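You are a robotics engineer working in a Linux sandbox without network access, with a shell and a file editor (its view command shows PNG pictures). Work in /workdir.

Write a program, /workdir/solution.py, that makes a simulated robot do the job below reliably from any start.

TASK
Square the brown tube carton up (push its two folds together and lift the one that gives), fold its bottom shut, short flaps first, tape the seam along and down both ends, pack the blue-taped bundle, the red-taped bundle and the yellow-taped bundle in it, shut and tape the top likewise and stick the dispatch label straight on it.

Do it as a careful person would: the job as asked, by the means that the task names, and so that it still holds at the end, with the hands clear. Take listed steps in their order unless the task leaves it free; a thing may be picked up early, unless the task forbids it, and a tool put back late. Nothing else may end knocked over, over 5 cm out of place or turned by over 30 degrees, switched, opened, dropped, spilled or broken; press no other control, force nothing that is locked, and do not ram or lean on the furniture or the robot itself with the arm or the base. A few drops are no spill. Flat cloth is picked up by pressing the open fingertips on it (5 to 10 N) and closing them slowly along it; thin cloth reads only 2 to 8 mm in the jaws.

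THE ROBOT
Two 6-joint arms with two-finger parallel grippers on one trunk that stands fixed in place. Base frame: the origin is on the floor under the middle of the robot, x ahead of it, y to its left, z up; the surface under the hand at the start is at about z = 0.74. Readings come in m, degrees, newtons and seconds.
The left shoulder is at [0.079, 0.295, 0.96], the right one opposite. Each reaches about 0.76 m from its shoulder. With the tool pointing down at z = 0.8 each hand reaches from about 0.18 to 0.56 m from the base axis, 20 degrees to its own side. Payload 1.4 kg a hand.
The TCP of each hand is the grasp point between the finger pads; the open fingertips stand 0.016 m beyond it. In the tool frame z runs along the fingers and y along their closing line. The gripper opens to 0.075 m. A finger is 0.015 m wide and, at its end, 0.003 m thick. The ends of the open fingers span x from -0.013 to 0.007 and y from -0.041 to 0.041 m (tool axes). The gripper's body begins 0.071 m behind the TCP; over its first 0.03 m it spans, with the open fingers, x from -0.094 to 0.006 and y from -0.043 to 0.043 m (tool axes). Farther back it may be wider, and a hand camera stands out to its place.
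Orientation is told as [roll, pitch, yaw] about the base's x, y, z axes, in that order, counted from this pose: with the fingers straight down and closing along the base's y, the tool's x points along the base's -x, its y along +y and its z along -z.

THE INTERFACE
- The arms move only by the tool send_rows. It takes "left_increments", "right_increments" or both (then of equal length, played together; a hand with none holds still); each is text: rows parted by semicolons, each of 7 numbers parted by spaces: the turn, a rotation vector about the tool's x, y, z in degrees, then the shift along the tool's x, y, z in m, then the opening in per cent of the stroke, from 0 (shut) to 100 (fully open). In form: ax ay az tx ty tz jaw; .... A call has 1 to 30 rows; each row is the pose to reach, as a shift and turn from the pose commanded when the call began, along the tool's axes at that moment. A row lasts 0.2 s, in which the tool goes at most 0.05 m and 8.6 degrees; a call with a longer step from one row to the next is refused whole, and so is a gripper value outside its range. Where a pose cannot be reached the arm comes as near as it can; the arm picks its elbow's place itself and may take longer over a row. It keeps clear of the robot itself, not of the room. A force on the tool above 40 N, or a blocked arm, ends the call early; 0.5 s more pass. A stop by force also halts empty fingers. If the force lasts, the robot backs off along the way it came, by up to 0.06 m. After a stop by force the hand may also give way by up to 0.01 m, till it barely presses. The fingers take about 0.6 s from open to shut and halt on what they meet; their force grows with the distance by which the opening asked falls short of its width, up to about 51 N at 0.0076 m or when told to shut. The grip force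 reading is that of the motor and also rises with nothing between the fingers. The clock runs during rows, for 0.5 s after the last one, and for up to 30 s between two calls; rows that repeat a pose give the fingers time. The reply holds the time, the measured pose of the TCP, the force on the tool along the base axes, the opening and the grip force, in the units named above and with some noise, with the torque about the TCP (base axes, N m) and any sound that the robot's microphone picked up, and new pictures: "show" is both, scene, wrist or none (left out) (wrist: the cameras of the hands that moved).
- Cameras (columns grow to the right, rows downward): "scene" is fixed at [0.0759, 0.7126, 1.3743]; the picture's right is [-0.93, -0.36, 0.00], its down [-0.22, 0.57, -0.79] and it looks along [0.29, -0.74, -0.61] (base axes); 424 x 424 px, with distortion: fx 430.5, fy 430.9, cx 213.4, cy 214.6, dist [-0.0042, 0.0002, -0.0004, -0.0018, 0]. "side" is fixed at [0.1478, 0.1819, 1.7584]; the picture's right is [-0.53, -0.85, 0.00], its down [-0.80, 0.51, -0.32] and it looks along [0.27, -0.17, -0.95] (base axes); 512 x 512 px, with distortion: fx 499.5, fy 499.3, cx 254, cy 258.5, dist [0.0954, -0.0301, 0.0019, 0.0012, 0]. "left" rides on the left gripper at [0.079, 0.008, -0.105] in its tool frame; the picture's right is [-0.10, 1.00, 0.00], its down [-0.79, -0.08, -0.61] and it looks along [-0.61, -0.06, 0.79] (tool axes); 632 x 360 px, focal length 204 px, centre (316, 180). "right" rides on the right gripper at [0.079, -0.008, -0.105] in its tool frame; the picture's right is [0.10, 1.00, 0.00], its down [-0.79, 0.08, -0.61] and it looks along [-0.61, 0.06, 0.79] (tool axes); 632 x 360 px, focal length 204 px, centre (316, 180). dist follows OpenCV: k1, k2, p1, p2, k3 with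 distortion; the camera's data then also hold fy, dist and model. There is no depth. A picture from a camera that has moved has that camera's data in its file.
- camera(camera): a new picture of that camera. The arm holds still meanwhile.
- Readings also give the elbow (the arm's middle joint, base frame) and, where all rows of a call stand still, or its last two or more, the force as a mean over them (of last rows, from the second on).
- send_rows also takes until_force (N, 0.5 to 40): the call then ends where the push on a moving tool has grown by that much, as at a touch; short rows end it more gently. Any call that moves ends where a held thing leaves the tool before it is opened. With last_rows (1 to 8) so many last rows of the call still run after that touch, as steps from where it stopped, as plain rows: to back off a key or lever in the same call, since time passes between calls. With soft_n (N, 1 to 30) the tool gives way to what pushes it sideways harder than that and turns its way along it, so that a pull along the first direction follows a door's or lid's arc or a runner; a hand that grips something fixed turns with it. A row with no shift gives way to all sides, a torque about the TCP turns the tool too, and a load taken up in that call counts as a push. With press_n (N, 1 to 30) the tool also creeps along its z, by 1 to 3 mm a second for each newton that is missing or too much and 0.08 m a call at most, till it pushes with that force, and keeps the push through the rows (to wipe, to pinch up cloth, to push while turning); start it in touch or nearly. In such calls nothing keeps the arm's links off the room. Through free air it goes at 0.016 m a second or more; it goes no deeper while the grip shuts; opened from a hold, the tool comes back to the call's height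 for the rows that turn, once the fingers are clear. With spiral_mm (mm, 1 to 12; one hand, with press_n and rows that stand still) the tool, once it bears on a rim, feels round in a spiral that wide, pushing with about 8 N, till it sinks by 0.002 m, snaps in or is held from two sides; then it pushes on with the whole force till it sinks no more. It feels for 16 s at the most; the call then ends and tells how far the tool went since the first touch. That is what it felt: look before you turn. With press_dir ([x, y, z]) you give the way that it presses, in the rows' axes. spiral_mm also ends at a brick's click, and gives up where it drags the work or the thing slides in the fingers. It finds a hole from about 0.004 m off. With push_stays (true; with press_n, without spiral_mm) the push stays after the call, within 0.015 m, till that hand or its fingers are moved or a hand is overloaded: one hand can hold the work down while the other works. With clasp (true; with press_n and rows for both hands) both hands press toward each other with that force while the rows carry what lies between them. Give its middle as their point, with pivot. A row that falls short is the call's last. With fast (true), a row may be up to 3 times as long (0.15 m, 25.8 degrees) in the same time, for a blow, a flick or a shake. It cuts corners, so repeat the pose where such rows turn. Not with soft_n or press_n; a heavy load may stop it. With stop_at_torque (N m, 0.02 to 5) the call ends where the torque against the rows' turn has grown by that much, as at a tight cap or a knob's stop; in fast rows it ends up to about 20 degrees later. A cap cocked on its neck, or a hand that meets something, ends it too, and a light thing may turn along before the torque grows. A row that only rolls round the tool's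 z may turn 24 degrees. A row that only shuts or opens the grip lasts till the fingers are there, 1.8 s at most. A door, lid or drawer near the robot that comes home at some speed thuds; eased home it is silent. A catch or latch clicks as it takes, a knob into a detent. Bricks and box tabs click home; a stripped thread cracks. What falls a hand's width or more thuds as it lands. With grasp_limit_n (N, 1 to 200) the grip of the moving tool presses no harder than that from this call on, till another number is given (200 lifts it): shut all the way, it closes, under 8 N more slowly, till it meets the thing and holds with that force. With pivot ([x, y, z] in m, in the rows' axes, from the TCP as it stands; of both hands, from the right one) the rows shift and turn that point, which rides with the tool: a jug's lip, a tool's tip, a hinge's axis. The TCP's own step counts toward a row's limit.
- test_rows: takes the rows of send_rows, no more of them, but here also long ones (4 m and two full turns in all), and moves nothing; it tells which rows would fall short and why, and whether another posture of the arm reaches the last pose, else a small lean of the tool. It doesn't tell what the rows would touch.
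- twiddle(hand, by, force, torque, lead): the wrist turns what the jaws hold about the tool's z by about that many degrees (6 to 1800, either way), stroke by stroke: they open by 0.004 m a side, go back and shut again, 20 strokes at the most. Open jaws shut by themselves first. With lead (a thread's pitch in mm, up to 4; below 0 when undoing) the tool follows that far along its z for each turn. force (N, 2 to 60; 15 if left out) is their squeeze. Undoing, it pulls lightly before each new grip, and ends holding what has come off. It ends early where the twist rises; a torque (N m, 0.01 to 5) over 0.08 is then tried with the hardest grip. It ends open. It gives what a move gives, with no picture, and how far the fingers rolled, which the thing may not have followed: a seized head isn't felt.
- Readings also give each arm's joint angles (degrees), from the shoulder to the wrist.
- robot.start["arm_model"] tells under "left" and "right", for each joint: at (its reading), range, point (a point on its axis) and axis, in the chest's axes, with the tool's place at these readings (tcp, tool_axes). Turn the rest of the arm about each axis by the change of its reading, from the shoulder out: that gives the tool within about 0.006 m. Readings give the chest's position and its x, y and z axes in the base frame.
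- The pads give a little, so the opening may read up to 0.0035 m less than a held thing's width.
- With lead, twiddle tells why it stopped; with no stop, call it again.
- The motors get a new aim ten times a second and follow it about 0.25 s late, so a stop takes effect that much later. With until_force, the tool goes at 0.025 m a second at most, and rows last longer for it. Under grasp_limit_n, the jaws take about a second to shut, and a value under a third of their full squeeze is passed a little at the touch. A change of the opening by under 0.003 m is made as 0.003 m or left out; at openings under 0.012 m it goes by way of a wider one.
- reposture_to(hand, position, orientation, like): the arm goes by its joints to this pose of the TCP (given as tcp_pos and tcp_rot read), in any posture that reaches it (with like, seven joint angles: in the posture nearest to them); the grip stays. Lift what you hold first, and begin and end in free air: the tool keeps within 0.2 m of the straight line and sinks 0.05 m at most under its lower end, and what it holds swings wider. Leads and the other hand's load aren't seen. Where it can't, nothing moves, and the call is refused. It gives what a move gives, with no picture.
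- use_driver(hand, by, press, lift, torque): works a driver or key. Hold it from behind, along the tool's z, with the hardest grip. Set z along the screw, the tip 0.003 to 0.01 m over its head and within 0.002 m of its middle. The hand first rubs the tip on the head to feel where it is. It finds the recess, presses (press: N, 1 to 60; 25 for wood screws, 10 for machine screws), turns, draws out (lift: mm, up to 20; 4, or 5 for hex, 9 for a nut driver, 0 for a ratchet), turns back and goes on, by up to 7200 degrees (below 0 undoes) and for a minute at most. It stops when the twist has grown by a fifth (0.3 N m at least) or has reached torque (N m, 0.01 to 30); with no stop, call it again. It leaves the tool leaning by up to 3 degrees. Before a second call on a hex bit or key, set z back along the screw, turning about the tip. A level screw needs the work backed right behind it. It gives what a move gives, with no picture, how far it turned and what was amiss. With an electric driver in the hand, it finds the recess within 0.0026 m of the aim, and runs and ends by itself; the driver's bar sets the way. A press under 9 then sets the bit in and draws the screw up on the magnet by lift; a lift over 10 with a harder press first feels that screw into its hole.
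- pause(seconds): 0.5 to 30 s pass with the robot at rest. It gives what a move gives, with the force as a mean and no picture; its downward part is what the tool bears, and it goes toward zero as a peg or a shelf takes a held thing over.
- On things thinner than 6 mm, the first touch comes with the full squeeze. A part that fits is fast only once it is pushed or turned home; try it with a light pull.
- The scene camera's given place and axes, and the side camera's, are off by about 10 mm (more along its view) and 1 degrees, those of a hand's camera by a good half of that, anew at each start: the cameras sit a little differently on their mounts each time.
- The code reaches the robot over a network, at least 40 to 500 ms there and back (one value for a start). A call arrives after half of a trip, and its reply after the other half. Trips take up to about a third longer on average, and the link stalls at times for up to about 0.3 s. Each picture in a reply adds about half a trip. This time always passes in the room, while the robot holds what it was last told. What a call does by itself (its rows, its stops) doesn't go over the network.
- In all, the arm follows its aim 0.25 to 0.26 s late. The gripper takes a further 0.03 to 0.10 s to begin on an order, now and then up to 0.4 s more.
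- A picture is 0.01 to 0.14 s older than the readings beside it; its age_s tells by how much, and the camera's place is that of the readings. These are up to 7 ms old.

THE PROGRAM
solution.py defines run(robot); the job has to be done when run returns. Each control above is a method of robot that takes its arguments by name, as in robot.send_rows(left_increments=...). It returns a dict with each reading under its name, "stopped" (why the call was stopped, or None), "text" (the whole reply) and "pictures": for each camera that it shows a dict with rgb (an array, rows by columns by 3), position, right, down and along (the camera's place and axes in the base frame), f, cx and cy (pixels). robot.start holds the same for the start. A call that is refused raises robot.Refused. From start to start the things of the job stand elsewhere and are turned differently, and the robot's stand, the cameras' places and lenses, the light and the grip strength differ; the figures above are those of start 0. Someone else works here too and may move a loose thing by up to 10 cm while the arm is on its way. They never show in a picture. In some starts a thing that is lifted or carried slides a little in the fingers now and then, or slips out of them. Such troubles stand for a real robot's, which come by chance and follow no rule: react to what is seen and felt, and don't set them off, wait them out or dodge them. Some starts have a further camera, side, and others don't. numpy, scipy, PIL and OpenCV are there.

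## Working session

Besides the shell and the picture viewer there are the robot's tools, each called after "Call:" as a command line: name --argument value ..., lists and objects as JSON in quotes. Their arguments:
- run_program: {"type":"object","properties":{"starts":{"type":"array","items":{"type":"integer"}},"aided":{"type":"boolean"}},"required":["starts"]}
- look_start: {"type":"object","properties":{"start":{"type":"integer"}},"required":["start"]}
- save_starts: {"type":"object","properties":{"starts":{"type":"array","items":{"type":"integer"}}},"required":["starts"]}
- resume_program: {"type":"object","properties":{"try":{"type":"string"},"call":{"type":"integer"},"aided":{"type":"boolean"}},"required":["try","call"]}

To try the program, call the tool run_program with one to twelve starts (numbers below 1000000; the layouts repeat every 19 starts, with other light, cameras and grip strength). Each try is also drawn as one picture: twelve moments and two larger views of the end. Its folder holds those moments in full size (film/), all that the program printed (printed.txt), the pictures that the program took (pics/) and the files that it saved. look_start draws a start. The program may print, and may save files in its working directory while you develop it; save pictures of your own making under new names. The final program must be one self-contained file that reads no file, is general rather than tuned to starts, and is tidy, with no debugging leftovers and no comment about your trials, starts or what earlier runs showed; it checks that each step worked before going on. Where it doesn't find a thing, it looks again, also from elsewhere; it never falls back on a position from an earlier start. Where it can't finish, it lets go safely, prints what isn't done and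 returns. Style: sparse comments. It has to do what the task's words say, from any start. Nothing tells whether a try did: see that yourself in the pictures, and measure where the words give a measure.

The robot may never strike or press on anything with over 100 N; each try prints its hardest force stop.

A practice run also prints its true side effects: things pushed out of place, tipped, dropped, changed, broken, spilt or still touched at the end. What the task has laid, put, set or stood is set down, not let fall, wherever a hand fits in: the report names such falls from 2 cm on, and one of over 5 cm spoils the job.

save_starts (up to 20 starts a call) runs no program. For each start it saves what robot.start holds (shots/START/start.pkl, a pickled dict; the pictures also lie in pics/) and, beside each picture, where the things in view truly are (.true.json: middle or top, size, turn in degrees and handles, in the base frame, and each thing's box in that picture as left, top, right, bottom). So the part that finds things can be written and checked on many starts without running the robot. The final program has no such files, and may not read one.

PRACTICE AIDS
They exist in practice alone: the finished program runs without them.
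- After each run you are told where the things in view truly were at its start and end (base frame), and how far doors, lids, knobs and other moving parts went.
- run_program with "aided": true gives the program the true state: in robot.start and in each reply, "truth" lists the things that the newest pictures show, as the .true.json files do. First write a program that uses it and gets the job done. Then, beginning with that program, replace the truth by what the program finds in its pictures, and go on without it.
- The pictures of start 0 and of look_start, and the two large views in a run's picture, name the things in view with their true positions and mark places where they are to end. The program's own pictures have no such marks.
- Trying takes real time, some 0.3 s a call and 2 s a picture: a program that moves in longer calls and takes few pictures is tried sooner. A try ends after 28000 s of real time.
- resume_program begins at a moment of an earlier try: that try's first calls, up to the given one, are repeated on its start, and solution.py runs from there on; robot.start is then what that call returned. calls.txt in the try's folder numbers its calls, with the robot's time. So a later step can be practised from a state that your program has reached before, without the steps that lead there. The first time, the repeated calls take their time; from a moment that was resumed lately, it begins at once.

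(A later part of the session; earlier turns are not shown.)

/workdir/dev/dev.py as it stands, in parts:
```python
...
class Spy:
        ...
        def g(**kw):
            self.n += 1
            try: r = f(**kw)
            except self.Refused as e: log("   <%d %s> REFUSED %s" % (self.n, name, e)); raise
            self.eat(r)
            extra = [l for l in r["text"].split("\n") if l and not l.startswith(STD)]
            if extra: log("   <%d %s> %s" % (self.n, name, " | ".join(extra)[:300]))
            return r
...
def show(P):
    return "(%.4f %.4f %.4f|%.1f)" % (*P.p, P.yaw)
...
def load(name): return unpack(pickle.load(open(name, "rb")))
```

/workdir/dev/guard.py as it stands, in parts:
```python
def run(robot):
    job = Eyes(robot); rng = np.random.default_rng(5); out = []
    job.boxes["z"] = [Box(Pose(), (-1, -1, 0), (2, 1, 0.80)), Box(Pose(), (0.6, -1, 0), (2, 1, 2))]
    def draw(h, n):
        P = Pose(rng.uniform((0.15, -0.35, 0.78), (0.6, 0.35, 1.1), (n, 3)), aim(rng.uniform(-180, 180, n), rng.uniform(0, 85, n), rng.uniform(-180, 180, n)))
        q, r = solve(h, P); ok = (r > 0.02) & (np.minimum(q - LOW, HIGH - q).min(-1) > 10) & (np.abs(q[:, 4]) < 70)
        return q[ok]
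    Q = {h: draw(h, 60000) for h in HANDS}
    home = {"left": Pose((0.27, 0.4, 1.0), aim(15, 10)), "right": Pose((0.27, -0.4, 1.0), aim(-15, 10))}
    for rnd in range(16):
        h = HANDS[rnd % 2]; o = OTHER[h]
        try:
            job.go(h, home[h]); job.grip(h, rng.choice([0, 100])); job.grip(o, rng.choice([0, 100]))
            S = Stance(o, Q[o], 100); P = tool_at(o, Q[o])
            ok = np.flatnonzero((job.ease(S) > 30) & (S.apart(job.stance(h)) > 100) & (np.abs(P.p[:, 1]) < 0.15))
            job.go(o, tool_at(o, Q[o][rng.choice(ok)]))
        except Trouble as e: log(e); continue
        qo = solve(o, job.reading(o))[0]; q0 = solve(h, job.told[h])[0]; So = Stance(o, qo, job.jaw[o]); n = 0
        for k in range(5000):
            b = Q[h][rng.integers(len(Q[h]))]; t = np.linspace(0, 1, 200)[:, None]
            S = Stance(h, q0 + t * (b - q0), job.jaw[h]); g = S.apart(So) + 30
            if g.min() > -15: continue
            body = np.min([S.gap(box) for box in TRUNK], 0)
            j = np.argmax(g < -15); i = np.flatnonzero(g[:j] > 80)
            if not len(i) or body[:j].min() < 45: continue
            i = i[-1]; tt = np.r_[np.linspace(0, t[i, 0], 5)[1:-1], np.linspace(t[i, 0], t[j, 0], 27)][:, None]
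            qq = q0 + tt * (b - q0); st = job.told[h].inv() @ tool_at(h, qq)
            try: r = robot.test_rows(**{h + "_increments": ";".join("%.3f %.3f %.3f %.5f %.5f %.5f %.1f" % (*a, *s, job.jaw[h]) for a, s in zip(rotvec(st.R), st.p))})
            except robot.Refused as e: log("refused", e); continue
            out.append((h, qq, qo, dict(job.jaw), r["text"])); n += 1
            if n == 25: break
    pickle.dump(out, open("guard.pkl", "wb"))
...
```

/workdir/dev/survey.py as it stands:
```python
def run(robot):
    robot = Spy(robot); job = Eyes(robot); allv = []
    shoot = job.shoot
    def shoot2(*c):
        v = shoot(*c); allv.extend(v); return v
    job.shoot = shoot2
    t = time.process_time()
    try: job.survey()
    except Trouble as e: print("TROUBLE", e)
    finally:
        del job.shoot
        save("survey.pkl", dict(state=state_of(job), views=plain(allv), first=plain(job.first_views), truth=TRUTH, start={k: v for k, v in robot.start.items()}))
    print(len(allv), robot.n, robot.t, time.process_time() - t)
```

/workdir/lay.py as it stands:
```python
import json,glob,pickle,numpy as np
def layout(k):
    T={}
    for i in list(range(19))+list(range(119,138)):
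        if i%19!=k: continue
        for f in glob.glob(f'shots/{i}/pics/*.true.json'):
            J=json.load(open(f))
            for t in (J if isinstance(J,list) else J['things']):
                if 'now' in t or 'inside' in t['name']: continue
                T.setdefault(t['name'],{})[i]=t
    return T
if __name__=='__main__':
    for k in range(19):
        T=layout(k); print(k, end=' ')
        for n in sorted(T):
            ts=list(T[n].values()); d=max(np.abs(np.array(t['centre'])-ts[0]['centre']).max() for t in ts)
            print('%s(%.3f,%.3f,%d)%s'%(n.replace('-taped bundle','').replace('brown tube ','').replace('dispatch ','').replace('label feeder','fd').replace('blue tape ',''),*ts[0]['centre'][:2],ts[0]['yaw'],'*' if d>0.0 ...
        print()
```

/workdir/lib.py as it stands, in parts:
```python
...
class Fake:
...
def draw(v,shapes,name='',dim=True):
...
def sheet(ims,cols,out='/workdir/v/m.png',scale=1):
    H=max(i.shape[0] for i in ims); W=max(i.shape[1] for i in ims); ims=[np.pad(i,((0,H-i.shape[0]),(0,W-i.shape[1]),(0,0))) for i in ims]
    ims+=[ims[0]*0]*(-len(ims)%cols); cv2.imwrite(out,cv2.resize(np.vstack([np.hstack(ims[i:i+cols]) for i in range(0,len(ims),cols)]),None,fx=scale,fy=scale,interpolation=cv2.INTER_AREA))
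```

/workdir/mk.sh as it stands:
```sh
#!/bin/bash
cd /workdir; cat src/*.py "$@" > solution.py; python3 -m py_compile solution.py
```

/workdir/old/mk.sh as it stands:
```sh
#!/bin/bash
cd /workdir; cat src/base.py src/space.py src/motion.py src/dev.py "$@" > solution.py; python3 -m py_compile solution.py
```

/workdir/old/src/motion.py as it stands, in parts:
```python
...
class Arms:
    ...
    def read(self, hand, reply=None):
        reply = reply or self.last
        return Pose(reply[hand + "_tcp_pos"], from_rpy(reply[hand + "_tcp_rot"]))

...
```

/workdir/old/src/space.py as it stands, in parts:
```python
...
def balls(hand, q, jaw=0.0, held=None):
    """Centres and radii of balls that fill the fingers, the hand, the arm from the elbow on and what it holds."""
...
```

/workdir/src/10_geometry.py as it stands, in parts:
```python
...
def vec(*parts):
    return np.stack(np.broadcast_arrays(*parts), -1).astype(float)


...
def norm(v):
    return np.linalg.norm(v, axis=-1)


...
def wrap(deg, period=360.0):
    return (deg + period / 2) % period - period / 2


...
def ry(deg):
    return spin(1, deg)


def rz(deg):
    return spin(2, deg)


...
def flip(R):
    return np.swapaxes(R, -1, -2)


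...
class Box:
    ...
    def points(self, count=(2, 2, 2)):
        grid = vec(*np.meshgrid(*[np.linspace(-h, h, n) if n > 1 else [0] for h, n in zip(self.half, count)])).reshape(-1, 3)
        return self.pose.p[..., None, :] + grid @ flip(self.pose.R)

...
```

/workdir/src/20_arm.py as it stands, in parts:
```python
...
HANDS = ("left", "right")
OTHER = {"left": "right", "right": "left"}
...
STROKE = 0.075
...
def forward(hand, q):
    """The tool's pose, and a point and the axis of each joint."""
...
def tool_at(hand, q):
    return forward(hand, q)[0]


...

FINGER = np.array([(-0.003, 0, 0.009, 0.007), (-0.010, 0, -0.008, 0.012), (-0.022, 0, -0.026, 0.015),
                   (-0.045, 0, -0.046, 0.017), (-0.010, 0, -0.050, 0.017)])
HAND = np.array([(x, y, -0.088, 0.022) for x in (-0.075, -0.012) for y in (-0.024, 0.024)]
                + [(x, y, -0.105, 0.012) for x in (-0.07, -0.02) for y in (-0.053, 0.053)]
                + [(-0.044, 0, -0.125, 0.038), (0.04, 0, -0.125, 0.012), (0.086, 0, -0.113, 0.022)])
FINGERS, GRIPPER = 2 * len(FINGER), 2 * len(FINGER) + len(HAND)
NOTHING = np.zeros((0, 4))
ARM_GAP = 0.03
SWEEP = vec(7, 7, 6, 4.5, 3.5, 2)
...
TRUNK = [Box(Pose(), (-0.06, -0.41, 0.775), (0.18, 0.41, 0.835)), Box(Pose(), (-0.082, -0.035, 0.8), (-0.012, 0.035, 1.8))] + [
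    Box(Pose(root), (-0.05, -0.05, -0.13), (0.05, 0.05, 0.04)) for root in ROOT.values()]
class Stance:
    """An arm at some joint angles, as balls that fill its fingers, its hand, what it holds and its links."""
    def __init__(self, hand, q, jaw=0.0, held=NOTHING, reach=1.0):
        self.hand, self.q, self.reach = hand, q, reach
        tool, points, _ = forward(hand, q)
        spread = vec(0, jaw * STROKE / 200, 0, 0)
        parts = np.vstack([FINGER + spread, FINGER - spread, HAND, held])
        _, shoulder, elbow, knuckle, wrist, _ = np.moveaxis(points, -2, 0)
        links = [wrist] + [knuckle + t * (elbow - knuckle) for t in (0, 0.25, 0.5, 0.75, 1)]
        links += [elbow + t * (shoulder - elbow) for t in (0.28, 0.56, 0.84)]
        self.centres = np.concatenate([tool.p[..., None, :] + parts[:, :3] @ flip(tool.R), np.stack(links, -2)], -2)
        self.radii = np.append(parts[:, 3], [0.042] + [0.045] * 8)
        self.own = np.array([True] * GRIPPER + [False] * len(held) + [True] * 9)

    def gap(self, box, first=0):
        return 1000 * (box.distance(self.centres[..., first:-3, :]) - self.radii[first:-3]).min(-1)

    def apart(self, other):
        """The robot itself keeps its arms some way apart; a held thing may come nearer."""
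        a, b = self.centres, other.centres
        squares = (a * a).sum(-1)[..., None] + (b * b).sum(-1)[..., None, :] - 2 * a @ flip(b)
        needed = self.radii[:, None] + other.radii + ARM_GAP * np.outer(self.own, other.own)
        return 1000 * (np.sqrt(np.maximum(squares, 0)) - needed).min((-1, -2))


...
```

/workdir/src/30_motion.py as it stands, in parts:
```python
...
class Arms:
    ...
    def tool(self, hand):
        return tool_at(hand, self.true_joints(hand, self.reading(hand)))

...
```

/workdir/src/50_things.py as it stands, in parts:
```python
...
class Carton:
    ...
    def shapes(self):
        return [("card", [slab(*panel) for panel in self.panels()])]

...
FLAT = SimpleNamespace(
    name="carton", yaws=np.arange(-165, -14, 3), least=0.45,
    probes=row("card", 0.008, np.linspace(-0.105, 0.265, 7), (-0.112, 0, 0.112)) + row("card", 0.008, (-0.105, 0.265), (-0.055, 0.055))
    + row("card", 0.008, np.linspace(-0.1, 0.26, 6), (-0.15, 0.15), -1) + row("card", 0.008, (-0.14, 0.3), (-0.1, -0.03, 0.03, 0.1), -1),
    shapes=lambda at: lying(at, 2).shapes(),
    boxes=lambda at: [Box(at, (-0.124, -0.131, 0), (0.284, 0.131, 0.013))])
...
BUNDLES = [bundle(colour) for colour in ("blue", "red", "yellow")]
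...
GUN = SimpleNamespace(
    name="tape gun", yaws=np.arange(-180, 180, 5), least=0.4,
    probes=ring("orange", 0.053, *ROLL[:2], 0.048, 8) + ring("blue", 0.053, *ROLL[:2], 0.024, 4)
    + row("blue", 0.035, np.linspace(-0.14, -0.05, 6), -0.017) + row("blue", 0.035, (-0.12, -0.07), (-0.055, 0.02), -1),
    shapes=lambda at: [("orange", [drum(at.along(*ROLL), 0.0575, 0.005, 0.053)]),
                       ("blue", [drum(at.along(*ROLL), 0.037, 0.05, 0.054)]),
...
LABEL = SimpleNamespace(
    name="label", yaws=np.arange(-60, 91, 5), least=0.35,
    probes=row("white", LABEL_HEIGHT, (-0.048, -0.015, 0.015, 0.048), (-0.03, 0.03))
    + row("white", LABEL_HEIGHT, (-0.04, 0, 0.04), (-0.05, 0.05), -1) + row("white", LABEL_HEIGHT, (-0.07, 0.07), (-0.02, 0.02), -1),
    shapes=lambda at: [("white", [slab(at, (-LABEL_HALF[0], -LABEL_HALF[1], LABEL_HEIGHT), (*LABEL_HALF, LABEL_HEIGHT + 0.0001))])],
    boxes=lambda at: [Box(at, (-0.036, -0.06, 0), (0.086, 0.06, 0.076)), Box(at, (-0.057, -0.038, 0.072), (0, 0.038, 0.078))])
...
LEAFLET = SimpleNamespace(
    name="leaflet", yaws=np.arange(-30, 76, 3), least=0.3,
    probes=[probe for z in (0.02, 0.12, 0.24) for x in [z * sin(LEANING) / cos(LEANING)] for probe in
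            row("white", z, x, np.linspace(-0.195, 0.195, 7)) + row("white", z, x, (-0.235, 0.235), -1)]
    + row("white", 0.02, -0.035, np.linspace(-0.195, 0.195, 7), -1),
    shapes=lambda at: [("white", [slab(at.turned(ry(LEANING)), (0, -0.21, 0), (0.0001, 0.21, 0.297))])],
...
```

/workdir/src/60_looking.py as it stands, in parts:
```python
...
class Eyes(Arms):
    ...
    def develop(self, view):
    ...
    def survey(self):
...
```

```bash
cd /workdir && cat >> t0.py <<'E'
def key(X):
    t,p=X; S,E,K,W=p[:,1],p[:,2],p[:,3],p[:,4]
    return dict(E=E,EK=(E+K)/2,K=K,W=W,F=W+t.R@vec(0.044,0,0),B=t@vec(-0.044,0,-0.1),B2=t@vec(0,0,-0.1),T=t.p)
a,b=key(A),key(B)
for i in a:
    for j in a:
        d=1000*norm(a[i]-b[j]); 
        if np.sort(d)[5]<200: print(i,j,np.sort(d[fail])[[0,2,5,10,20,40]].round(),np.sort(d[~fail])[[0,2,5]].round())
E
python3 t0.py | tail -n +3; sed -n 1,30p old/src/motion.py | head -5; python3 - <<'E'
import pickle
s=pickle.load(open('/workdir/shots/5/start.pkl','rb')); print(s['arm_model']['left'])
E
```

```text
E K [138. 145. 166. 211. 222. 257.] [142. 163. 197.]
E W [144. 158. 163. 201. 210. 244.] [168. 190. 222.]
E F [150. 185. 196. 227. 246. 275.] [198. 217. 256.]
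E B [153. 177. 188. 207. 226. 262.] [214. 233. 258.]
EK K [ 80.  87. 105. 131. 159. 186.] [ 82.  85. 104.]
EK W [ 92. 108. 129. 140. 148. 159.] [ 99. 130. 147.]
EK F [ 82. 100. 130. 153. 167. 183.] [138. 156. 165.]
EK B [ 94. 105. 125. 136. 146. 166.] [138. 180. 189.]
EK B2 [121. 125. 131. 140. 163. 176.] [168. 192. 209.]
EK T [ 63.  80. 104. 125. 138. 171.] [218. 238. 242.]
K EK [151. 161. 195. 204. 226. 250.] [174. 199. 214.]
K K [ 94.  96. 100. 110. 130. 151.] [ 99. 114. 139.]
K W [114. 126. 131. 133. 138. 144.] [123. 138. 150.]
K F [ 96. 107. 115. 126. 137. 149.] [121. 129. 144.]
K B [ 94.  95. 101. 107. 116. 125.] [105. 144. 161.]
K B2 [100. 102. 104. 109. 118. 128.] [104. 155. 167.]
K T [60. 61. 66. 68. 76. 92.] [123. 145. 150.]
W EK [139. 187. 194. 209. 228. 257.] [168. 194. 222.]
W K [ 78.  89.  95. 118. 137. 153.] [106. 125. 145.]
W W [ 96. 103. 117. 121. 132. 140.] [109. 124. 139.]
W F [ 83.  92. 113. 131. 142. 156.] [ 98. 100. 115.]
W B [100. 103. 107. 112. 117. 124.] [119. 123. 128.]
W B2 [ 89.  95. 110. 116. 121. 131.] [116. 117. 120.]
W T [39. 48. 49. 53. 68. 86.] [58. 86. 90.]
F EK [166. 178. 209. 217. 241. 263.] [177. 204. 226.]
F K [ 91. 100. 107. 121. 138. 162.] [109. 117. 127.]
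F W [ 87.  97. 108. 113. 126. 139.] [ 87. 116. 120.]
F F [105. 112. 118. 124. 143. 162.] [ 99. 106. 112.]
F B [ 73.  84.  92. 106. 116. 129.] [ 94. 106. 112.]
F B2 [ 77.  93. 105. 112. 118. 134.] [ 86. 107. 121.]
F T [36. 44. 50. 54. 68. 92.] [66. 76. 91.]
B K [108. 116. 126. 140. 154. 173.] [151. 157. 174.]
B W [ 95. 110. 122. 132. 143. 150.] [128. 133. 137.]
B F [ 79.  90. 122. 152. 160. 177.] [103. 107. 110.]
B B [ 88.  96. 101. 111. 124. 133.] [ 89. 102. 104.]
B B2 [ 73.  95. 104. 107. 134. 151.] [75. 78. 94.]
B T [ 39.  55.  63.  70.  85. 104.] [39. 45. 53.]
B2 K [103. 122. 136. 145. 161. 180.] [144. 162. 171.]
B2 W [100. 107. 115. 119. 133. 155.] [108. 116. 134.]
B2 F [108. 121. 128. 146. 158. 175.] [ 99. 114. 134.]
B2 B [ 88.  95. 101. 111. 124. 138.] [68. 85. 97.]
B2 B2 [ 88. 103. 110. 116. 134. 151.] [61. 87. 99.]
B2 T [ 42.  54.  63.  74.  91. 109.] [32. 43. 61.]
T K [152. 159. 164. 185. 210. 233.] [195. 207. 211.]
T W [ 92. 120. 143. 153. 168. 186.] [123. 142. 152.]
T F [109. 141. 158. 174. 190. 211.] [124. 133. 154.]
T B [ 75.  89. 111. 122. 140. 163.] [72. 85. 95.]
T B2 [ 77. 105. 121. 133. 163. 184.] [ 77.  88. 103.]
T T [ 49.  81.  91. 108. 122. 148.] [ 8. 30. 37.]


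# ---------------------------------------------------------------- motion

OTHER = {"left": "right", "right": "left"}
{'at': [-32.03, 4.83, 0.0, 100.55, 74.47, 90.73, -31.88], 'range': [[-148.0, 173.0], [-88.0, 118.0], [0.0, 0.0], [2.0, 175.0], [-88.0, 88.0], [2.0, 178.0], [-118.0, 118.0]], 'point': [[0.06, 0.3, -0.0409], [0.077, 0.3106, 0.0], [0.077, 0.3106, 0.0], [0.0958, 0.3224, 0.2631], [0.3096, 0.4561, 0.2559], [0.3432, 0.4771, 0.182], [0.3096, 0.4566, 0.1466]], 'axis': [[0.0, 0.0, -1.0], [-0.5303, 0.8478, 0.0], [0.0, 0.0, 0.0], [-0.5303, 0.8478, 0.0], [-0.5303, 0.8478, 0.0], [0.8478, 0.5303, 0.0026], [0.0046, -0.0122, 0.9999]], 'slides': [False, False, False, False, False, False, False], 'tcp': [0.265, 0.4581, 0.0158], 'tool_axes': [[-1.0, -0.0027, 0.0046], [-0.0026, 0.9999, 0.0122], [-0.0046, 0.0122, -0.9999]]}
```

```bash
cd /workdir && sed -i 's/rng = np.random.default_rng(5)/rng = np.random.default_rng(int(abs(robot.start["right_tcp_pos"][1]) * 1e4))/; s/for rnd in range(16)/for rnd in range(44)/; s/if g.min() > -15/if g.min() > -30/; s/np.argmax(g < -15)/np.argmax(g < -30)/; s/g\[:j\] > 80/g[:j] > 90/; s/(0.15, -0.35, 0.78), (0.6, 0.35, 1.1)/(0.15, -0.4, 0.78), (0.6, 0.4, 1.1)/; s/< 0.15))/< 0.3))/' dev/guard.py && ./mk.sh dev/dev.py dev/guard.py
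```

```text
(no output)
```

Call:
run_program --starts '[7]' --aided true

```text
start 7: the program ran to its end; ended at 648 s after 1107 calls; force stops 0; side effects: none; picture: runs/091_start7/film.png
truly, at the start (base frame, m): brown tube carton middle [0.505, -0.138, 0.742], turned -95.0 degrees; blue-taped bundle middle [0.547, 0.083, 0.758], turned -86.0 degrees; brown tube carton inside top [0.461, -0.134, 0.823], turned -95.0 degrees; red-taped bundle middle [0.535, 0.157, 0.758], turned -92.0 degrees; yellow-taped bundle middle [0.539, 0.31, 0.758], turned 20.0 degrees; dispatch label middle [0.714, -0.306, 0.815], turned -117.0 degrees; blue tape gun middle [0.493, -0.498, 0.769], turned 5.0 degrees; brown tube carton right bottom flap middle [0.4, -0.329, 0.745], turned to -0.0 degrees (shut 90.0, open 0.0); brown tube carton back bottom flap middle [0.4, -0.289, 0.751], turned to 0.0 degrees (shut 90.0, open 0.0); brown tube carton left bottom flap middle [0.422, -0.09, 0.748], turned to 0.0 degrees (shut 90.0, open 0.0); brown tube carton right wall middle [0.487, -0.338, 0.745], turned to 2.0 degrees (shut 90.0, open 0.0); brown tube carton back wall middle [0.49, -0.297, 0.751], turned to 178.0 degrees (shut 90.0, open 0.0); brown tube carton front bottom flap middle [0.414, -0.13, 0.742], turned to 0.0 degrees (shut 90.0, open 0.0); brown tube carton left wall middle [0.509, -0.098, 0.748], turned to 2.0 degrees (shut 90.0, open 0.0); brown tube carton back top flap middle [0.581, -0.306, 0.751], turned to 0.0 degrees (shut 90.0, open 0.0); brown tube carton left top flap middle [0.596, -0.106, 0.748], turned to 0.0 degrees (shut 90.0, open 0.0)
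truly, at the end (base frame, m): brown tube carton middle [0.505, -0.138, 0.742], turned -95.0 degrees; blue-taped bundle middle [0.547, 0.083, 0.758], turned -86.0 degrees; brown tube carton inside top [0.461, -0.134, 0.823], turned -95.0 degrees; red-taped bundle middle [0.535, 0.157, 0.758], turned -92.0 degrees; yellow-taped bundle middle [0.539, 0.31, 0.758], turned 20.0 degrees; dispatch label middle [0.714, -0.306, 0.815], turned -117.0 degrees; brown tube carton back bottom flap middle [0.4, -0.289, 0.751], turned to 0.0 degrees (shut 90.0, open 0.0); brown tube carton back wall middle [0.49, -0.297, 0.751], turned to 178.0 degrees (shut 90.0, open 0.0); blue tape gun middle [0.493, -0.498, 0.769], turned 5.0 degrees; brown tube carton front bottom flap middle [0.414, -0.13, 0.742], turned to 0.0 degrees (shut 90.0, open 0.0); brown tube carton left bottom flap middle [0.422, -0.09, 0.748], turned to 0.0 degrees (shut 90.0, open 0.0); brown tube carton back top flap middle [0.581, -0.306, 0.751], turned to 0.0 degrees (shut 90.0, open 0.0)
truly, parts that move: brown tube carton right bottom flap turns from 90 (shut) to 0 (open) degrees: -0 at the start, -0 to -0 on the way, -0 at the end; brown tube carton back bottom flap turns from 90 (shut) to 0 (open) degrees: 0 at the start, 0 to 0 on the way, 0 at the end; brown tube carton left bottom flap turns from 90 (shut) to 0 (open) degrees: 0 at the start, 0 to 0 on the way, 0 at the end; brown tube carton right wall turns from 90 (shut) to 0 (open) degrees: 2 at the start, 2 to 2 on the way, 2 at the end; brown tube carton back wall turns from 90 (shut) to 0 (open) degrees: 178 at the start, 178 to 178 on the way, 178 at the end; brown tube carton front bottom flap turns from 90 (shut) to 0 (open) degrees: 0 at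 the start, 0 to 0 on the way, 0 at the end; brown tube carton left wall turns from 90 (shut) to 0 (open) degrees: 2 at the start, 2 to 2 on the way, 2 at the end; brown tube carton back top flap turns from 90 (shut) to 0 (open) degrees: 0 at the start, 0 to 0 on the way, 0 at the end
972
```

```bash
cd /workdir && cat > gfit.py <<'E'
from lib import *
import re, collections
from scipy.optimize import minimize
rows=[]
for f in ('090_start5','091_start7'):
  for h,qq,qo,jaw,text in pickle.load(open('runs/%s/guard.pkl'%f,'rb')):
    ms=re.findall(r"\(row (\d+): ([^;]*); short by ([\d.]+) m and ([\d.]+)",text)
    if any('other' not in m[1] for m in ms): continue
    if ms:
        r=int(ms[0][0])-1; d=float(ms[0][2])
        if r<4: continue
        T=tool_at(h,qq); far=norm(T.p[:r+1]-T.p[r]); idx=np.interp(-d,-far,np.arange(r+1))
        q=qq[int(idx)]+(idx%1)*(qq[min(int(idx)+1,29)]-qq[int(idx)])
        rows.append((h,q,qo,1,jaw))
    else: rows.append((h,qq[27],qo,0,jaw))
fail=np.array([r[3] for r in rows])>0
def name(i): return 'fing' if i<10 else 'body' if i<14 else 'rail' if i<18 else 'motor' if i==18 else 'cam' if i<21 else 'wrist' if i==21 else 'fore' if i<27 else 'upper'
if __name__=='__main__':
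    print(len(rows),fail.sum())
    for hh in HANDS:
      res=collections.defaultdict(list)
      for h,q,qo,f,jaw in rows:
        if h!=hh: continue
        a=Stance(h,q,jaw[h]); b=Stance(OTHER[h],qo,jaw[OTHER[h]])
        D=norm(a.centres[:,None]-b.centres)-a.radii[:,None]-b.radii
        i,j=np.unravel_index(D.argmin(),D.shape)
        res[(name(i),name(j))].append((D.min()*1000,f))
      for k in sorted(res):
        x=np.array(res[k]); 
        if len(x)>9: print(hh,k,len(x),int(x[:,1].sum()),np.percentile(x[x[:,1]>0,0],[5,25,50,75,95,100]).round() if x[:,1].sum() else '')
E
python3 gfit.py
```

```text
1372 1145
left ('body', 'body') 40 25 [-27. -22. -15.   2.  38.  48.]
left ('body', 'cam') 19 8 [-20. -14. -11.  -9.   1.   6.]
left ('body', 'fing') 53 37 [-25. -22. -12.   6.  30.  42.]
left ('body', 'rail') 21 20 [-16.  -9.   1.  18.  38.  46.]
left ('body', 'wrist') 18 18 [-6.  1. 10. 19. 39. 45.]
left ('cam', 'body') 13 10 [-21. -15.  -3.  21.  47.  54.]
left ('cam', 'fing') 17 14 [-18.  -9.  -3.  11.  20.  29.]
left ('fing', 'body') 39 32 [-26. -17.   8.  37.  49.  54.]
left ('fing', 'cam') 15 2 [-11.  -7.  -3.   2.   6.   6.]
left ('fing', 'fing') 15 4 [-21. -18. -16. -14. -13. -13.]
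left ('fing', 'rail') 23 21 [-15.  -9.   5.  21.  41.  54.]
left ('fore', 'body') 14 14 [ 1.  9. 16. 24. 27. 30.]
left ('fore', 'fing') 33 33 [-4.  3.  7.  9. 16. 20.]
left ('fore', 'rail') 39 38 [-7.  5. 15. 24. 47. 53.]
left ('rail', 'body') 35 32 [-22. -14.  -6.  19.  36.  51.]
left ('rail', 'cam') 10 8 [-20.  -9.   0.   5.  19.  25.]
left ('rail', 'fing') 37 32 [-20.  -7.  -1.   7.  17.  33.]
left ('rail', 'fore') 11 11 [-8. 17. 37. 49. 67. 74.]
left ('rail', 'rail') 13 13 [-4.  2. 12. 18. 37. 47.]
left ('rail', 'wrist') 12 12 [-14. -10.  -0.  32.  41.  41.]
left ('wrist', 'body') 26 26 [-5.  6. 12. 18. 30. 33.]
left ('wrist', 'cam') 21 21 [-29. -23. -22. -19.  14.  25.]
left ('wrist', 'fing') 34 34 [-7.  1. 10. 14. 37. 62.]
left ('wrist', 'rail') 30 30 [-13.  11.  21.  34.  46.  51.]
right ('body', 'body') 33 24 [-26. -23. -15.   9.  24.  39.]
right ('body', 'cam') 19 7 [-23. -21. -18. -12.  17.  29.]
right ('body', 'fing') 47 28 [-28. -20. -13.  -8.  20.  32.]
right ('cam', 'body') 24 11 [-24. -13.   5.  30.  35.  38.]
right ('cam', 'fing') 26 15 [-17. -11.  -5.   3.  20.  23.]
right ('cam', 'rail') 21 14 [-21.  -4.   2.  20.  40.  42.]
right ('fing', 'body') 31 23 [-25. -20.  -7.   9.  53.  55.]
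right ('fing', 'cam') 17 13 [-25. -21. -19.   3.  36.  47.]
right ('fing', 'fing') 10 3 [-25. -23. -21. -12.  -5.  -4.]
right ('fing', 'rail') 10 10 [-18. -10.   8.  21.  53.  55.]
right ('fore', 'body') 34 34 [-7.  1.  8. 13. 27. 29.]
right ('fore', 'fing') 23 23 [ 3.  5.  8. 11. 16. 17.]
right ('fore', 'fore') 27 23 [-15.  -8.  16.  38.  54.  59.]
right ('fore', 'rail') 38 38 [-12.   2.  13.  18.  26.  35.]
right ('motor', 'cam') 17 12 [-29. -26. -23. -16. -11.  -8.]
right ('motor', 'fing') 26 23 [-24. -17. -13. -10.  -4.   8.]
right ('rail', 'body') 49 39 [-17.  -4.   5.  17.  35.  51.]
right ('rail', 'fing') 27 25 [-14. -11.  -8.   0.  18.  29.]
right ('rail', 'rail') 11 8 [-6. -0.  4. 14. 28. 30.]
right ('wrist', 'body') 34 34 [-6.  4. 11. 30. 46. 49.]
right ('wrist', 'cam') 18 17 [-23. -16.  -0.  24.  43.  45.]
right ('wrist', 'fing') 41 41 [-12.  -7.   0.   5.  16.  27.]
right ('wrist', 'rail') 21 21 [-12.   1.  21.  30.  37.  44.]
```

```bash
cd /workdir && cat > gfit2.py <<'E'
from gfit import *
def frames(h,q):
    t,p,ax=forward(h,q); R1=rz(q[0]); R2=R1@ry(q[1]); R3=R1@ry(q[1]+q[2]-90); R4=R3@ry(q[3]); R5=R4@rz(q[4])
    return np.array([p[1],p[2],p[3],p[4],t.p]),np.array([R2,R3,R4,R5,t.R])
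FA=[frames(r[0],r[1]) for r in rows]; FB=[frames(OTHER[r[0]],r[2]) for r in rows]
pA,RA,pB,RB=[np.array([f[k] for f in F]) for F in (FA,FB) for k in (0,1)]
jA=np.array([r[4][r[0]] for r in rows])*STROKE/200; jB=np.array([r[4][OTHER[r[0]]] for r in rows])*STROKE/200
init=[(0,0,0,z,.055,0) for z in (0.03,.1,.18,.26)]+[(1,x,0,z,.045,0) for x,z in ((0,0),(.05,.05),(.1,.06),(.15,.06),(.2,.06),(.245,.06))]+[(2,0.04,0,0.04,.04,0),(2,.074,0,0.04,.04,0),(2,.074,0,0,.04,0),(2,0,0,0,.04,0),(3,0,0,0,.04,0),(3,0.03,0,0,.04,0)]
init+=[(4,*b,0) for b in HAND]+[(4,*b,s) for b in FINGER[[0,2,3]] for s in (1,-1)]
init=np.array(init); L=init[:,0].astype(int); side=init[:,5]; X0=init[:,1:5]
def model(X,idx,grad=False,T=0.002):
    def cen(p,R,j): 
        loc=X[None,:,:3]+np.einsum('n,b,k->nbk',j,side,vec(0,1,0)); return p[:,L]+np.einsum('nbij,nbj->nbi',R[:,L],loc)
    a,b=cen(pA[idx],RA[idx],jA[idx]),cen(pB[idx],RB[idx],jB[idx])
    d=a[:,:,None]-b[:,None]; n=norm(d); D=n-X[:,3][:,None]-X[:,3]
    m=D.min((1,2))
    if not grad: return m
    w=np.exp(-(D-m[:,None,None])/T); w/=w.sum((1,2),keepdims=True)
    e=np.where(fail[idx],m,np.minimum(m,0)); g=np.tanh(e/0.004)
    w=w*g[:,None,None]; u=d/n[...,None]*w[...,None]
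    G=np.zeros_like(X); G[:,:3]=np.einsum('nbi,nbij->bj',u.sum(2),RA[idx][:,L])-np.einsum('nbi,nbij->bj',u.sum(1),RB[idx][:,L]); G[:,3]=-w.sum((0,2))-w.sum((0,1))
    return G
rng=np.random.default_rng(0); perm=rng.permutation(len(rows)); tr,te=perm[200:],perm[:200]
X=X0.copy(); M=0*X; V=0*X
for it in range(2500):
    G=model(X,rng.choice(tr,96),True,0.006*0.999**it)+3*(X-X0); M=.9*M+.1*G; V=.99*V+.01*G*G
    X-=0.001*0.9988**it*M/(np.sqrt(V/(1-.99**(it+1)))+1e-3)
for idx in (tr,te):
    m=model(X,idx)*1000; print(np.percentile(m[fail[idx]],[0,5,25,50,75,95,100]).round(),np.percentile(m[~fail[idx]],[0,5,25]).round())
print(np.column_stack([L,X*1000,side]).round())
E
python3 gfit2.py
```

```text
[-11.  -5.  -2.   0.   2.   7.  24.] [-7. -3.  2.]
[-14.  -6.  -2.  -0.   2.   7.  17.] [-9. -5.  4.]
[[   0.    0.   -0.   30.   55.    0.]
 [   0.   -2.   -0.  100.   53.    0.]
 [   0.  -13.   11.  187.   58.    0.]
 [   0.   -5.   -3.  261.   49.    0.]
 [   1.   -0.   -0.    0.   44.    0.]
 [   1.   29.   -3.   55.   71.    0.]
 [   1.  102.   -0.   61.   38.    0.]
 [   1.  147.    1.   69.   36.    0.]
 [   1.  208.   -0.   61.   43.    0.]
 [   1.  239.    1.   63.   49.    0.]
 [   2.   56.    1.   68.   34.    0.]
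 [   2.   80.    0.   72.   31.    0.]
 [   2.   83.    2.   27.   27.    0.]
 [   2.   13.    0.    3.   48.    0.]
 [   3.  -11.    0.    2.   30.    0.]
 [   3.   16.    0.    1.   30.    0.]
 [   4.  -94.  -19.  -81.    4.    0.]
 [   4.  -89.   33.  -68.    7.    0.]
 [   4.  -11.  -29.  -90.    4.    0.]
 [   4.    5.   38.  -71.    3.    0.]
 [   4.  -77.  -48.  -79.    3.    0.]
 [   4.  -77.   48.  -93.   -0.    0.]
 [   4.  -15.  -48.  -84.    1.    0.]
 [   4.  -31.   46.  -85.    2.    0.]
 [   4.  -43.    6. -138.   22.    0.]
 [   4.   31.    2. -122.    6.    0.]
 [   4.   95.   -1. -116.    8.    0.]
 [   4.    7.    2.   -4.   11.    1.]
 [   4.   -3.   -0.   16.    6.   -1.]
 [   4.  -37.   14.  -21.    4.    1.]
 [   4.    1.  -21.  -48.    7.   -1.]
 [   4.  -87.   19.  -58.    9.    1.]
 [   4.  -85.  -21.  -55.   11.   -1.]]
```

```bash
cd /workdir && python3 - <<'E'
s=open('gfit2.py').read()
a=s.index('init=[(0,0,0,z'); b=s.index('init=np.array(init)')
s=s[:a]+'''init=[(0,0,0,z,r,0) for z,r in ((.03,.06),(.1,.055),(.18,.058),(.26,.048))]+[(1,x,0,z,r,0) for x,z,r in ((.03,.055,.06),(.1,.06,.036),(.15,.065,.035),(.2,.06,.038),(.245,.06,.046))]+[(2,.07,0,.068,.034,0),(2,.08,0,.027,.03,0),(3,0,0,0,.032,0)]
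init+=[(4,x,y,-.086,.015,0) for x in (-.079,-.009) for y in (.034,-.034)]+[(4,-.044,y,-.09,.015,0) for y in (.04,-.04)]+[(4,-.044,0,-.125,.032,0),(4,.04,0,-.122,.009,0),(4,.088,0,-.114,.016,0)]
init+=[(4,x,s*y,z,r,s) for x,y,z,r in ((-.003,0,.009,.007),(-.008,.002,-.008,.012),(-.022,.005,-.026,.016),(-.045,.008,-.046,.017),(-.01,.008,-.05,.016),(-.078,.012,-.058,.012)) for s in (1,-1)]
'''+s[b:]
s=s.replace("+3*(X-X0);","+np.where(L==4,250,40)[:,None]*(X-X0); G[:,1]*=(X0[:,1]!=0); G=(G+G[mate]*vec(1,-1,1,1))/2;")
s=s.replace("X=X0.copy();","mate=np.array([np.argmin(norm(X0-x*vec(1,-1,1,1))+(L!=l)+(side!=-sd)) for x,l,sd in zip(X0,L,side)]); X=X0.copy();")
s=s.replace("D=n-X[:,3][:,None]-X[:,3]","D=n-X[:,3][:,None]-X[:,3]-0.002")
s=s.replace("np.column_stack([L,X*1000,side]).round()","np.column_stack([L,X*1000,side])[(X0[:,1]>=0)&(side>=0)].round()")
open('gfit2.py','w').write(s)
E
python3 gfit2.py
```

```text
[-16. -10.  -4.  -0.   3.   9.  21.] [-18. -16.  -8.]
[-18. -12.  -5.  -1.   3.   9.  15.] [-16. -14. -10.]
[[   0.   -0.    0.   30.   60.    0.]
 [   0.   -1.    0.  100.   54.    0.]
 [   0.   -4.    0.  181.   59.    0.]
 [   0.   -1.    0.  260.   46.    0.]
 [   1.   32.    0.   54.   70.    0.]
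 [   1.  100.    0.   60.   37.    0.]
 [   1.  150.    0.   67.   36.    0.]
 [   1.  202.    0.   62.   43.    0.]
 [   1.  248.    0.   56.   51.    0.]
 [   2.   71.    0.   65.   37.    0.]
 [   2.   80.    0.   29.   29.    0.]
 [   3.   -2.    0.    2.   35.    0.]
 [   4.  -80.   34.  -85.    9.    0.]
 [   4.   -8.   33.  -85.   10.    0.]
 [   4.  -44.   39.  -90.    8.    0.]
 [   4.  -43.    0. -129.   27.    0.]
 [   4.   39.    0. -122.    5.    0.]
 [   4.   88.    0. -115.    9.    0.]
 [   4.   -2.    0.   10.    5.    1.]
 [   4.   -7.    1.   -8.    8.    1.]
 [   4.  -22.    4.  -26.   10.    1.]
 [   4.  -44.    8.  -45.   11.    1.]
 [   4.  -10.    8.  -50.   11.    1.]
 [   4.  -82.   14.  -57.   10.    1.]]
```

```bash
cd /workdir && python3 - <<'E'
s=open('src/20_arm.py').read()
a=s.index('FINGER = np.array'); b=s.index('FINGERS, GRIPPER')
s=s[:a]+'''FINGER = np.array([(-0.003, 0, 0.009, 0.007), (-0.008, 0.001, -0.008, 0.011), (-0.022, 0.004, -0.026, 0.014),
                   (-0.044, 0.008, -0.045, 0.015), (-0.010, 0.008, -0.050, 0.015), (-0.080, 0.013, -0.058, 0.012)])
HAND = np.array([(x, y, -0.086, 0.016) for x in (-0.079, -0.044, -0.009) for y in (-0.034, 0.034)]
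                + [(-0.044, 0, -0.125, 0.034), (0.04, 0, -0.122, 0.01), (0.087, 0, -0.113, 0.019)])
WRIST = np.array([(0.074, 0, 0, 0.036), (0.08, 0, 0.03, 0.03), (0.071, 0, 0.065, 0.037)])
FOREARM = np.array([(0.248, 0, 0.057, 0.05), (0.2, 0, 0.062, 0.043), (0.15, 0, 0.066, 0.037), (0.1, 0, 0.06, 0.038), (0.032, 0, 0.054, 0.066)])
UPPER_ARM = np.array([(0, 0, 0.26, 0.047), (0, 0, 0.18, 0.058), (0, 0, 0.1, 0.055), (0, 0, 0.03, 0.06)])
'''+s[b:]
s=s.replace("ARM_GAP = 0.03","ARM_GAP = 0.008")
a=s.index('        spread = vec(0, jaw'); b=s.index('    def gap(self, box')
s=s[:a]+'''        finger, base = FINGER + vec(0, jaw * STROKE / 200, 0, 0), rz(q[..., 0])
        links = [(tool.p, tool.R, np.vstack([finger, finger * vec(1, -1, 1, 1), HAND, held])),
                 (points[..., 3, :], base @ ry(q[..., 1:4].sum(-1) - 90), WRIST),
                 (points[..., 2, :], base @ ry(q[..., 1:3].sum(-1) - 90), FOREARM), (points[..., 1, :], base @ ry(q[..., 1]), UPPER_ARM)]
        self.centres = np.concatenate([p[..., None, :] + balls[:, :3] @ flip(R) for p, R, balls in links], -2)
        self.radii = np.concatenate([balls[:, 3] for _, _, balls in links])

'''+s[b:]
s=s.replace('''        """The robot itself keeps its arms some way apart; a held thing may come nearer."""
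''','')
s=s.replace("needed = self.radii[:, None] + other.radii + ARM_GAP * np.outer(self.own, other.own)\n        return 1000 * (np.sqrt(np.maximum(squares, 0)) - needed).min((-1, -2))",
"return 1000 * (np.sqrt(np.maximum(squares, 0)) - self.radii[:, None] - other.radii - ARM_GAP).min((-1, -2))")
open('src/20_arm.py','w').write(s)
E
cat > t0.py <<'E'
from gfit import *
g=np.array([Stance(h,q,j[h]).apart(Stance(OTHER[h],qo,j[OTHER[h]])) for h,q,qo,f,j in rows]); print(np.percentile(g[fail],[0,5,50,95,99,100]).round())
o=pickle.load(open('runs/089_start5/guard.pkl','rb')); G=[]
for mode,qq,jaw,text in o:
    ms=re.findall(r"\(row (\d+): ([^;]*)",text)
    if mode=='body' and ms: G.append(min(Stance(h,qq[h][int(ms[0][0])-2],100).gap(b) for h in HANDS for b in TRUNK))
print(np.sort(G).round())
E
python3 t0.py; ./mk.sh dev/dev.py dev/survey.py
```

```text
[-38. -27.  -9.   1.   5.  11.]
[-18. -15. -10.  -9.  -9.  -8.  -6.  -6.  -6.  -6.  -6.  -6.  -5.  -4.  -2.  -2.  -2.  -2.  -2.  -1.   0.   0.   1.   4.   5.   6.   6.   7.   7.   8.   8.  13.  18.  22.]
```

Call:
run_program --starts '[3,9]' --aided true

```text
start 3: the program ran to its end; ended at 86 s after 49 calls; force stops 0; side effects: none; picture: runs/092_start3/film.png
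truly, at the start (base frame, m): brown tube carton middle [0.482, 0.205, 0.742], turned -42.0 degrees; blue-taped bundle middle [0.378, 0.347, 0.758], turned -43.0 degrees; brown tube carton inside top [0.452, 0.172, 0.823], turned -42.0 degrees; red-taped bundle middle [0.323, 0.437, 0.758], turned -38.0 degrees; yellow-taped bundle middle [0.235, 0.526, 0.758], turned -31.0 degrees; dispatch label middle [0.759, 0.217, 0.815], turned -45.0 degrees; brown tube carton left bottom flap middle [0.393, 0.168, 0.748], turned to 0.0 degrees (shut 90.0, open 0.0); brown tube carton front bottom flap middle [0.42, 0.138, 0.742], turned to 0.0 degrees (shut 90.0, open 0.0); brown tube carton left wall middle [0.452, 0.232, 0.748], turned to 2.0 degrees (shut 90.0, open 0.0); brown tube carton back bottom flap middle [0.538, 0.03, 0.751], turned to 0.0 degrees (shut 90.0, open 0.0); brown tube carton left top flap middle [0.511, 0.297, 0.748], turned to 0.0 degrees (shut 90.0, open 0.0); brown tube carton right bottom flap middle [0.571, 0.006, 0.745], turned to -0.0 degrees (shut 90.0, open 0.0); brown tube carton front top flap middle [0.543, 0.273, 0.742], turned to 0.0 degrees (shut 90.0, open 0.0); brown tube carton back wall middle [0.6, 0.097, 0.751], turned to 178.0 degrees (shut 90.0, open 0.0); leaflet middle [0.601, 0.538, 0.873], turned -47.0 degrees; brown tube carton right wall middle [0.63, 0.07, 0.745], turned to 2.0 degrees (shut 90.0, open 0.0)
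truly, at the end (base frame, m): brown tube carton middle [0.482, 0.205, 0.742], turned -42.0 degrees; blue-taped bundle middle [0.378, 0.347, 0.758], turned -43.0 degrees; brown tube carton inside top [0.452, 0.172, 0.823], turned -42.0 degrees; red-taped bundle middle [0.323, 0.437, 0.758], turned -38.0 degrees; yellow-taped bundle middle [0.235, 0.526, 0.758], turned -31.0 degrees; dispatch label middle [0.759, 0.217, 0.815], turned -45.0 degrees; brown tube carton left bottom flap middle [0.393, 0.168, 0.748], turned to 0.0 degrees (shut 90.0, open 0.0); brown tube carton front bottom flap middle [0.42, 0.138, 0.742], turned to 0.0 degrees (shut 90.0, open 0.0); brown tube carton left wall middle [0.452, 0.232, 0.748], turned to 2.0 degrees (shut 90.0, open 0.0); brown tube carton left top flap middle [0.511, 0.297, 0.748], turned to 0.0 degrees (shut 90.0, open 0.0); brown tube carton front top flap middle [0.543, 0.273, 0.742], turned to 0.0 degrees (shut 90.0, open 0.0); brown tube carton back bottom flap middle [0.538, 0.03, 0.751], turned to 0.0 degrees (shut 90.0, open 0.0); brown tube carton back wall middle [0.6, 0.097, 0.751], turned to 178.0 degrees (shut 90.0, open 0.0); brown tube carton right bottom flap middle [0.571, 0.006, 0.745], turned to -0.0 degrees (shut 90.0, open 0.0); brown tube carton right wall middle [0.63, 0.07, 0.745], turned to 2.0 degrees (shut 90.0, open 0.0); brown tube carton back top flap middle [0.661, 0.165, 0.751], turned to 0.0 degrees (shut 90.0, open 0.0)
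truly, parts that move: brown tube carton left bottom flap turns from 90 (shut) to 0 (open) degrees: 0 at the start, 0 to 0 on the way, 0 at the end; brown tube carton front bottom flap turns from 90 (shut) to 0 (open) degrees: 0 at the start, 0 to 0 on the way, 0 at the end; brown tube carton left wall turns from 90 (shut) to 0 (open) degrees: 2 at the start, 2 to 2 on the way, 2 at the end; brown tube carton back bottom flap turns from 90 (shut) to 0 (open) degrees: 0 at the start, 0 to 0 on the way, 0 at the end; brown tube carton left top flap turns from 90 (shut) to 0 (open) degrees: 0 at the start, 0 to 0 on the way, 0 at the end; brown tube carton right bottom flap turns from 90 (shut) to 0 (open) degrees: -0 at the start, -0 to -0 on the way, -0 at the end; brown tube carton front top flap turns from 90 (shut) to 0 (open) degrees: 0 at the start, 0 to 0 on the way, 0 at the end; brown tube carton back wall turns from 90 (shut) to 0 (open) degrees: 178 at the start, 178 to 178 on the way, 178 at the end
24 49 84.2 7.871494864

start 9: the program ran to its end; ended at 84 s after 48 calls; force stops 0; side effects: none; picture: runs/092_start9/film.png
truly, at the start (base frame, m): brown tube carton middle [0.253, -0.202, 0.742], turned -90.0 degrees; blue-taped bundle middle [0.388, -0.02, 0.758], turned -97.0 degrees; brown tube carton inside top [0.208, -0.202, 0.823], turned -90.0 degrees; red-taped bundle middle [0.38, 0.065, 0.758], turned -90.0 degrees; yellow-taped bundle middle [0.444, 0.207, 0.758], turned 140.0 degrees; dispatch label middle [0.524, -0.435, 0.815], turned -92.0 degrees; brown tube carton back wall middle [0.252, -0.362, 0.751], turned to 178.0 degrees (shut 90.0, open 0.0); brown tube carton back top flap middle [0.343, -0.362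, 0.751], turned to 0.0 degrees (shut 90.0, open 0.0); brown tube carton front top flap middle [0.344, -0.203, 0.742], turned to 0.0 degrees (shut 90.0, open 0.0); brown tube carton left wall middle [0.253, -0.162, 0.748], turned to 2.0 degrees (shut 90.0, open 0.0); brown tube carton left top flap middle [0.34, -0.162, 0.748], turned to 0.0 degrees (shut 90.0, open 0.0); brown tube carton back bottom flap middle [0.161, -0.362, 0.751], turned to 0.0 degrees (shut 90.0, open 0.0); brown tube carton front bottom flap middle [0.161, -0.202, 0.742], turned to 0.0 degrees (shut 90.0, open 0.0); brown tube carton left bottom flap middle [0.165, -0.162, 0.748], turned to 0.0 degrees (shut 90.0, open 0.0); label feeder middle [0.55, -0.436, 0.777], turned -92.0 degrees; blue tape gun middle [0.343, -0.598, 0.769], turned 5.0 degrees
truly, at the end (base frame, m): brown tube carton middle [0.253, -0.202, 0.742], turned -90.0 degrees; blue-taped bundle middle [0.388, -0.02, 0.758], turned -97.0 degrees; brown tube carton inside top [0.208, -0.202, 0.823], turned -90.0 degrees; red-taped bundle middle [0.38, 0.065, 0.758], turned -90.0 degrees; yellow-taped bundle middle [0.444, 0.207, 0.758], turned 140.0 degrees; dispatch label middle [0.524, -0.435, 0.815], turned -92.0 degrees; brown tube carton left bottom flap middle [0.165, -0.162, 0.748], turned to 0.0 degrees (shut 90.0, open 0.0); brown tube carton front bottom flap middle [0.161, -0.202, 0.742], turned to 0.0 degrees (shut 90.0, open 0.0); brown tube carton left wall middle [0.253, -0.162, 0.748], turned to 2.0 degrees (shut 90.0, open 0.0); brown tube carton left top flap middle [0.34, -0.162, 0.748], turned to 0.0 degrees (shut 90.0, open 0.0); brown tube carton back bottom flap middle [0.161, -0.362, 0.751], turned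 to 0.0 degrees (shut 90.0, open 0.0); brown tube carton front top flap middle [0.344, -0.203, 0.742], turned to 0.0 degrees (shut 90.0, open 0.0); brown tube carton back wall middle [0.252, -0.362, 0.751], turned to 178.0 degrees (shut 90.0, open 0.0); brown tube carton back top flap middle [0.343, -0.362, 0.751], turned to 0.0 degrees (shut 90.0, open 0.0)
truly, parts that move: brown tube carton back wall turns from 90 (shut) to 0 (open) degrees: 178 at the start, 178 to 178 on the way, 178 at the end; brown tube carton back top flap turns from 90 (shut) to 0 (open) degrees: 0 at the start, 0 to 0 on the way, 0 at the end; brown tube carton front top flap turns from 90 (shut) to 0 (open) degrees: 0 at the start, 0 to 0 on the way, 0 at the end; brown tube carton left wall turns from 90 (shut) to 0 (open) degrees: 2 at the start, 2 to 2 on the way, 2 at the end; brown tube carton left top flap turns from 90 (shut) to 0 (open) degrees: 0 at the start, 0 to 0 on the way, 0 at the end; brown tube carton back bottom flap turns from 90 (shut) to 0 (open) degrees: 0 at the start, 0 to 0 on the way, 0 at the end; brown tube carton front bottom flap turns from 90 (shut) to 0 (open) degrees: 0 at the start, 0 to 0 on the way, 0 at the end; brown tube carton left bottom flap turns from 90 (shut) to 0 (open) degrees: 0 at the start, 0 to 0 on the way, 0 at the end
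24 48 82.7 8.265963365
```

```bash
cd /workdir; cat > sv.py <<'E'
from lib import *
from lay import layout
NAMES={'carton':('brown tube carton',0),'blue bundle':('blue-taped bundle',90),'red bundle':('red-taped bundle',90),'yellow bundle':('yellow-taped bundle',90),'tape gun':('blue tape gun',0),'label':('dispatch label',90),'leaflet':('leaflet',90)}
def loaded(run):
    d=load('runs/%s/survey.pkl'%run); job=Eyes(Fake(d['start'])); job.__dict__.update(d['state']); views=[]
    for p in d['views']:
        v=object.__new__(View); v.__dict__.update(p); views.append(job.develop(v))
    return d,job,views
def report(d,job):
    out=[]
    for k,(n,dy) in NAMES.items():
        t=d['truth'].get(n); 
        if k not in job.at: out.append(k[:4]+(' MISSING' if t else ' -')); continue
        if not t: out.append(k[:4]+' '+show(job.at[k])); continue
        p=job.at[k].p; 
        if k=='leaflet': p=job.at[k]@vec(0.096,0,0)
        e=(p[:2]-t['centre'][:2])*1000; out.append('%s(%.0f %.0f|%.1f)'%(k[:4],*e,wrap(job.at[k].yaw-t['yaw']-dy,180)))
    return ' '.join(out)
if __name__=='__main__':
    ims=[]
    for run in sys.argv[1:]:
        d,job,views=loaded(run); print(run,report(d,job)); print('  ',job.offset,{k:v.round(2) for k,v in job.gain.items()})
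        sh=[s for t in (FLAT,*BUNDLES,GUN,LABEL,LEAFLET) if t.name in job.at for s in t.shapes(job.at[t.name])]
        ims+=[draw(v,sh,'%d'%i) for i,v in enumerate(views) if i in (2,4,6,13,15,17)]
    sheet(ims,3,scale=0.85)
E
python3 sv.py 092_start3 092_start9
```

```text
092_start3 cart(-9 1|-0.1) blue(-10 0|0.2) red (-9 -1|-0.5) yell(-10 0|-0.3) tape (0.7671 -0.0658 0.7400|51.1) labe(-11 0|-0.4) leaf(-8 3|-0.3)
   {'left': array([-0.366,  0.013, -0.264,  1.747,  0.483,  3.169]), 'right': array([ 0.511, -0.372, -0.091,  1.696, -1.982, -0.538])} {'scene': array([1.09, 1.08, 1.05]), 'right': array([0.97, 1.03, 1.04]), 'left': array([1.13, 1.17, 1.15]), 'side': array([1.43, 1.42, 1.34])}
092_start9 cart(-8 -1|-0.4) blue(-8 -2|-0.2) red (-8 -2|-0.4) yell(-5 0|-0.9) tape(-6 2|-1.7) labe(-11 -2|-0.3) leaf(3 -4|-0.6)
   {'left': array([ 0.241,  0.406,  0.366,  0.101, -1.817,  3.417]), 'right': array([-0.725, -0.034, -0.44 ,  1.929,  0.221, -1.163])} {'scene': array([1.37, 1.33, 1.24]), 'right': array([1.03, 1.01, 0.99]), 'left': array([0.97, 0.98, 0.97]), 'side': array([1.16, 1.15, 1.13])}
```

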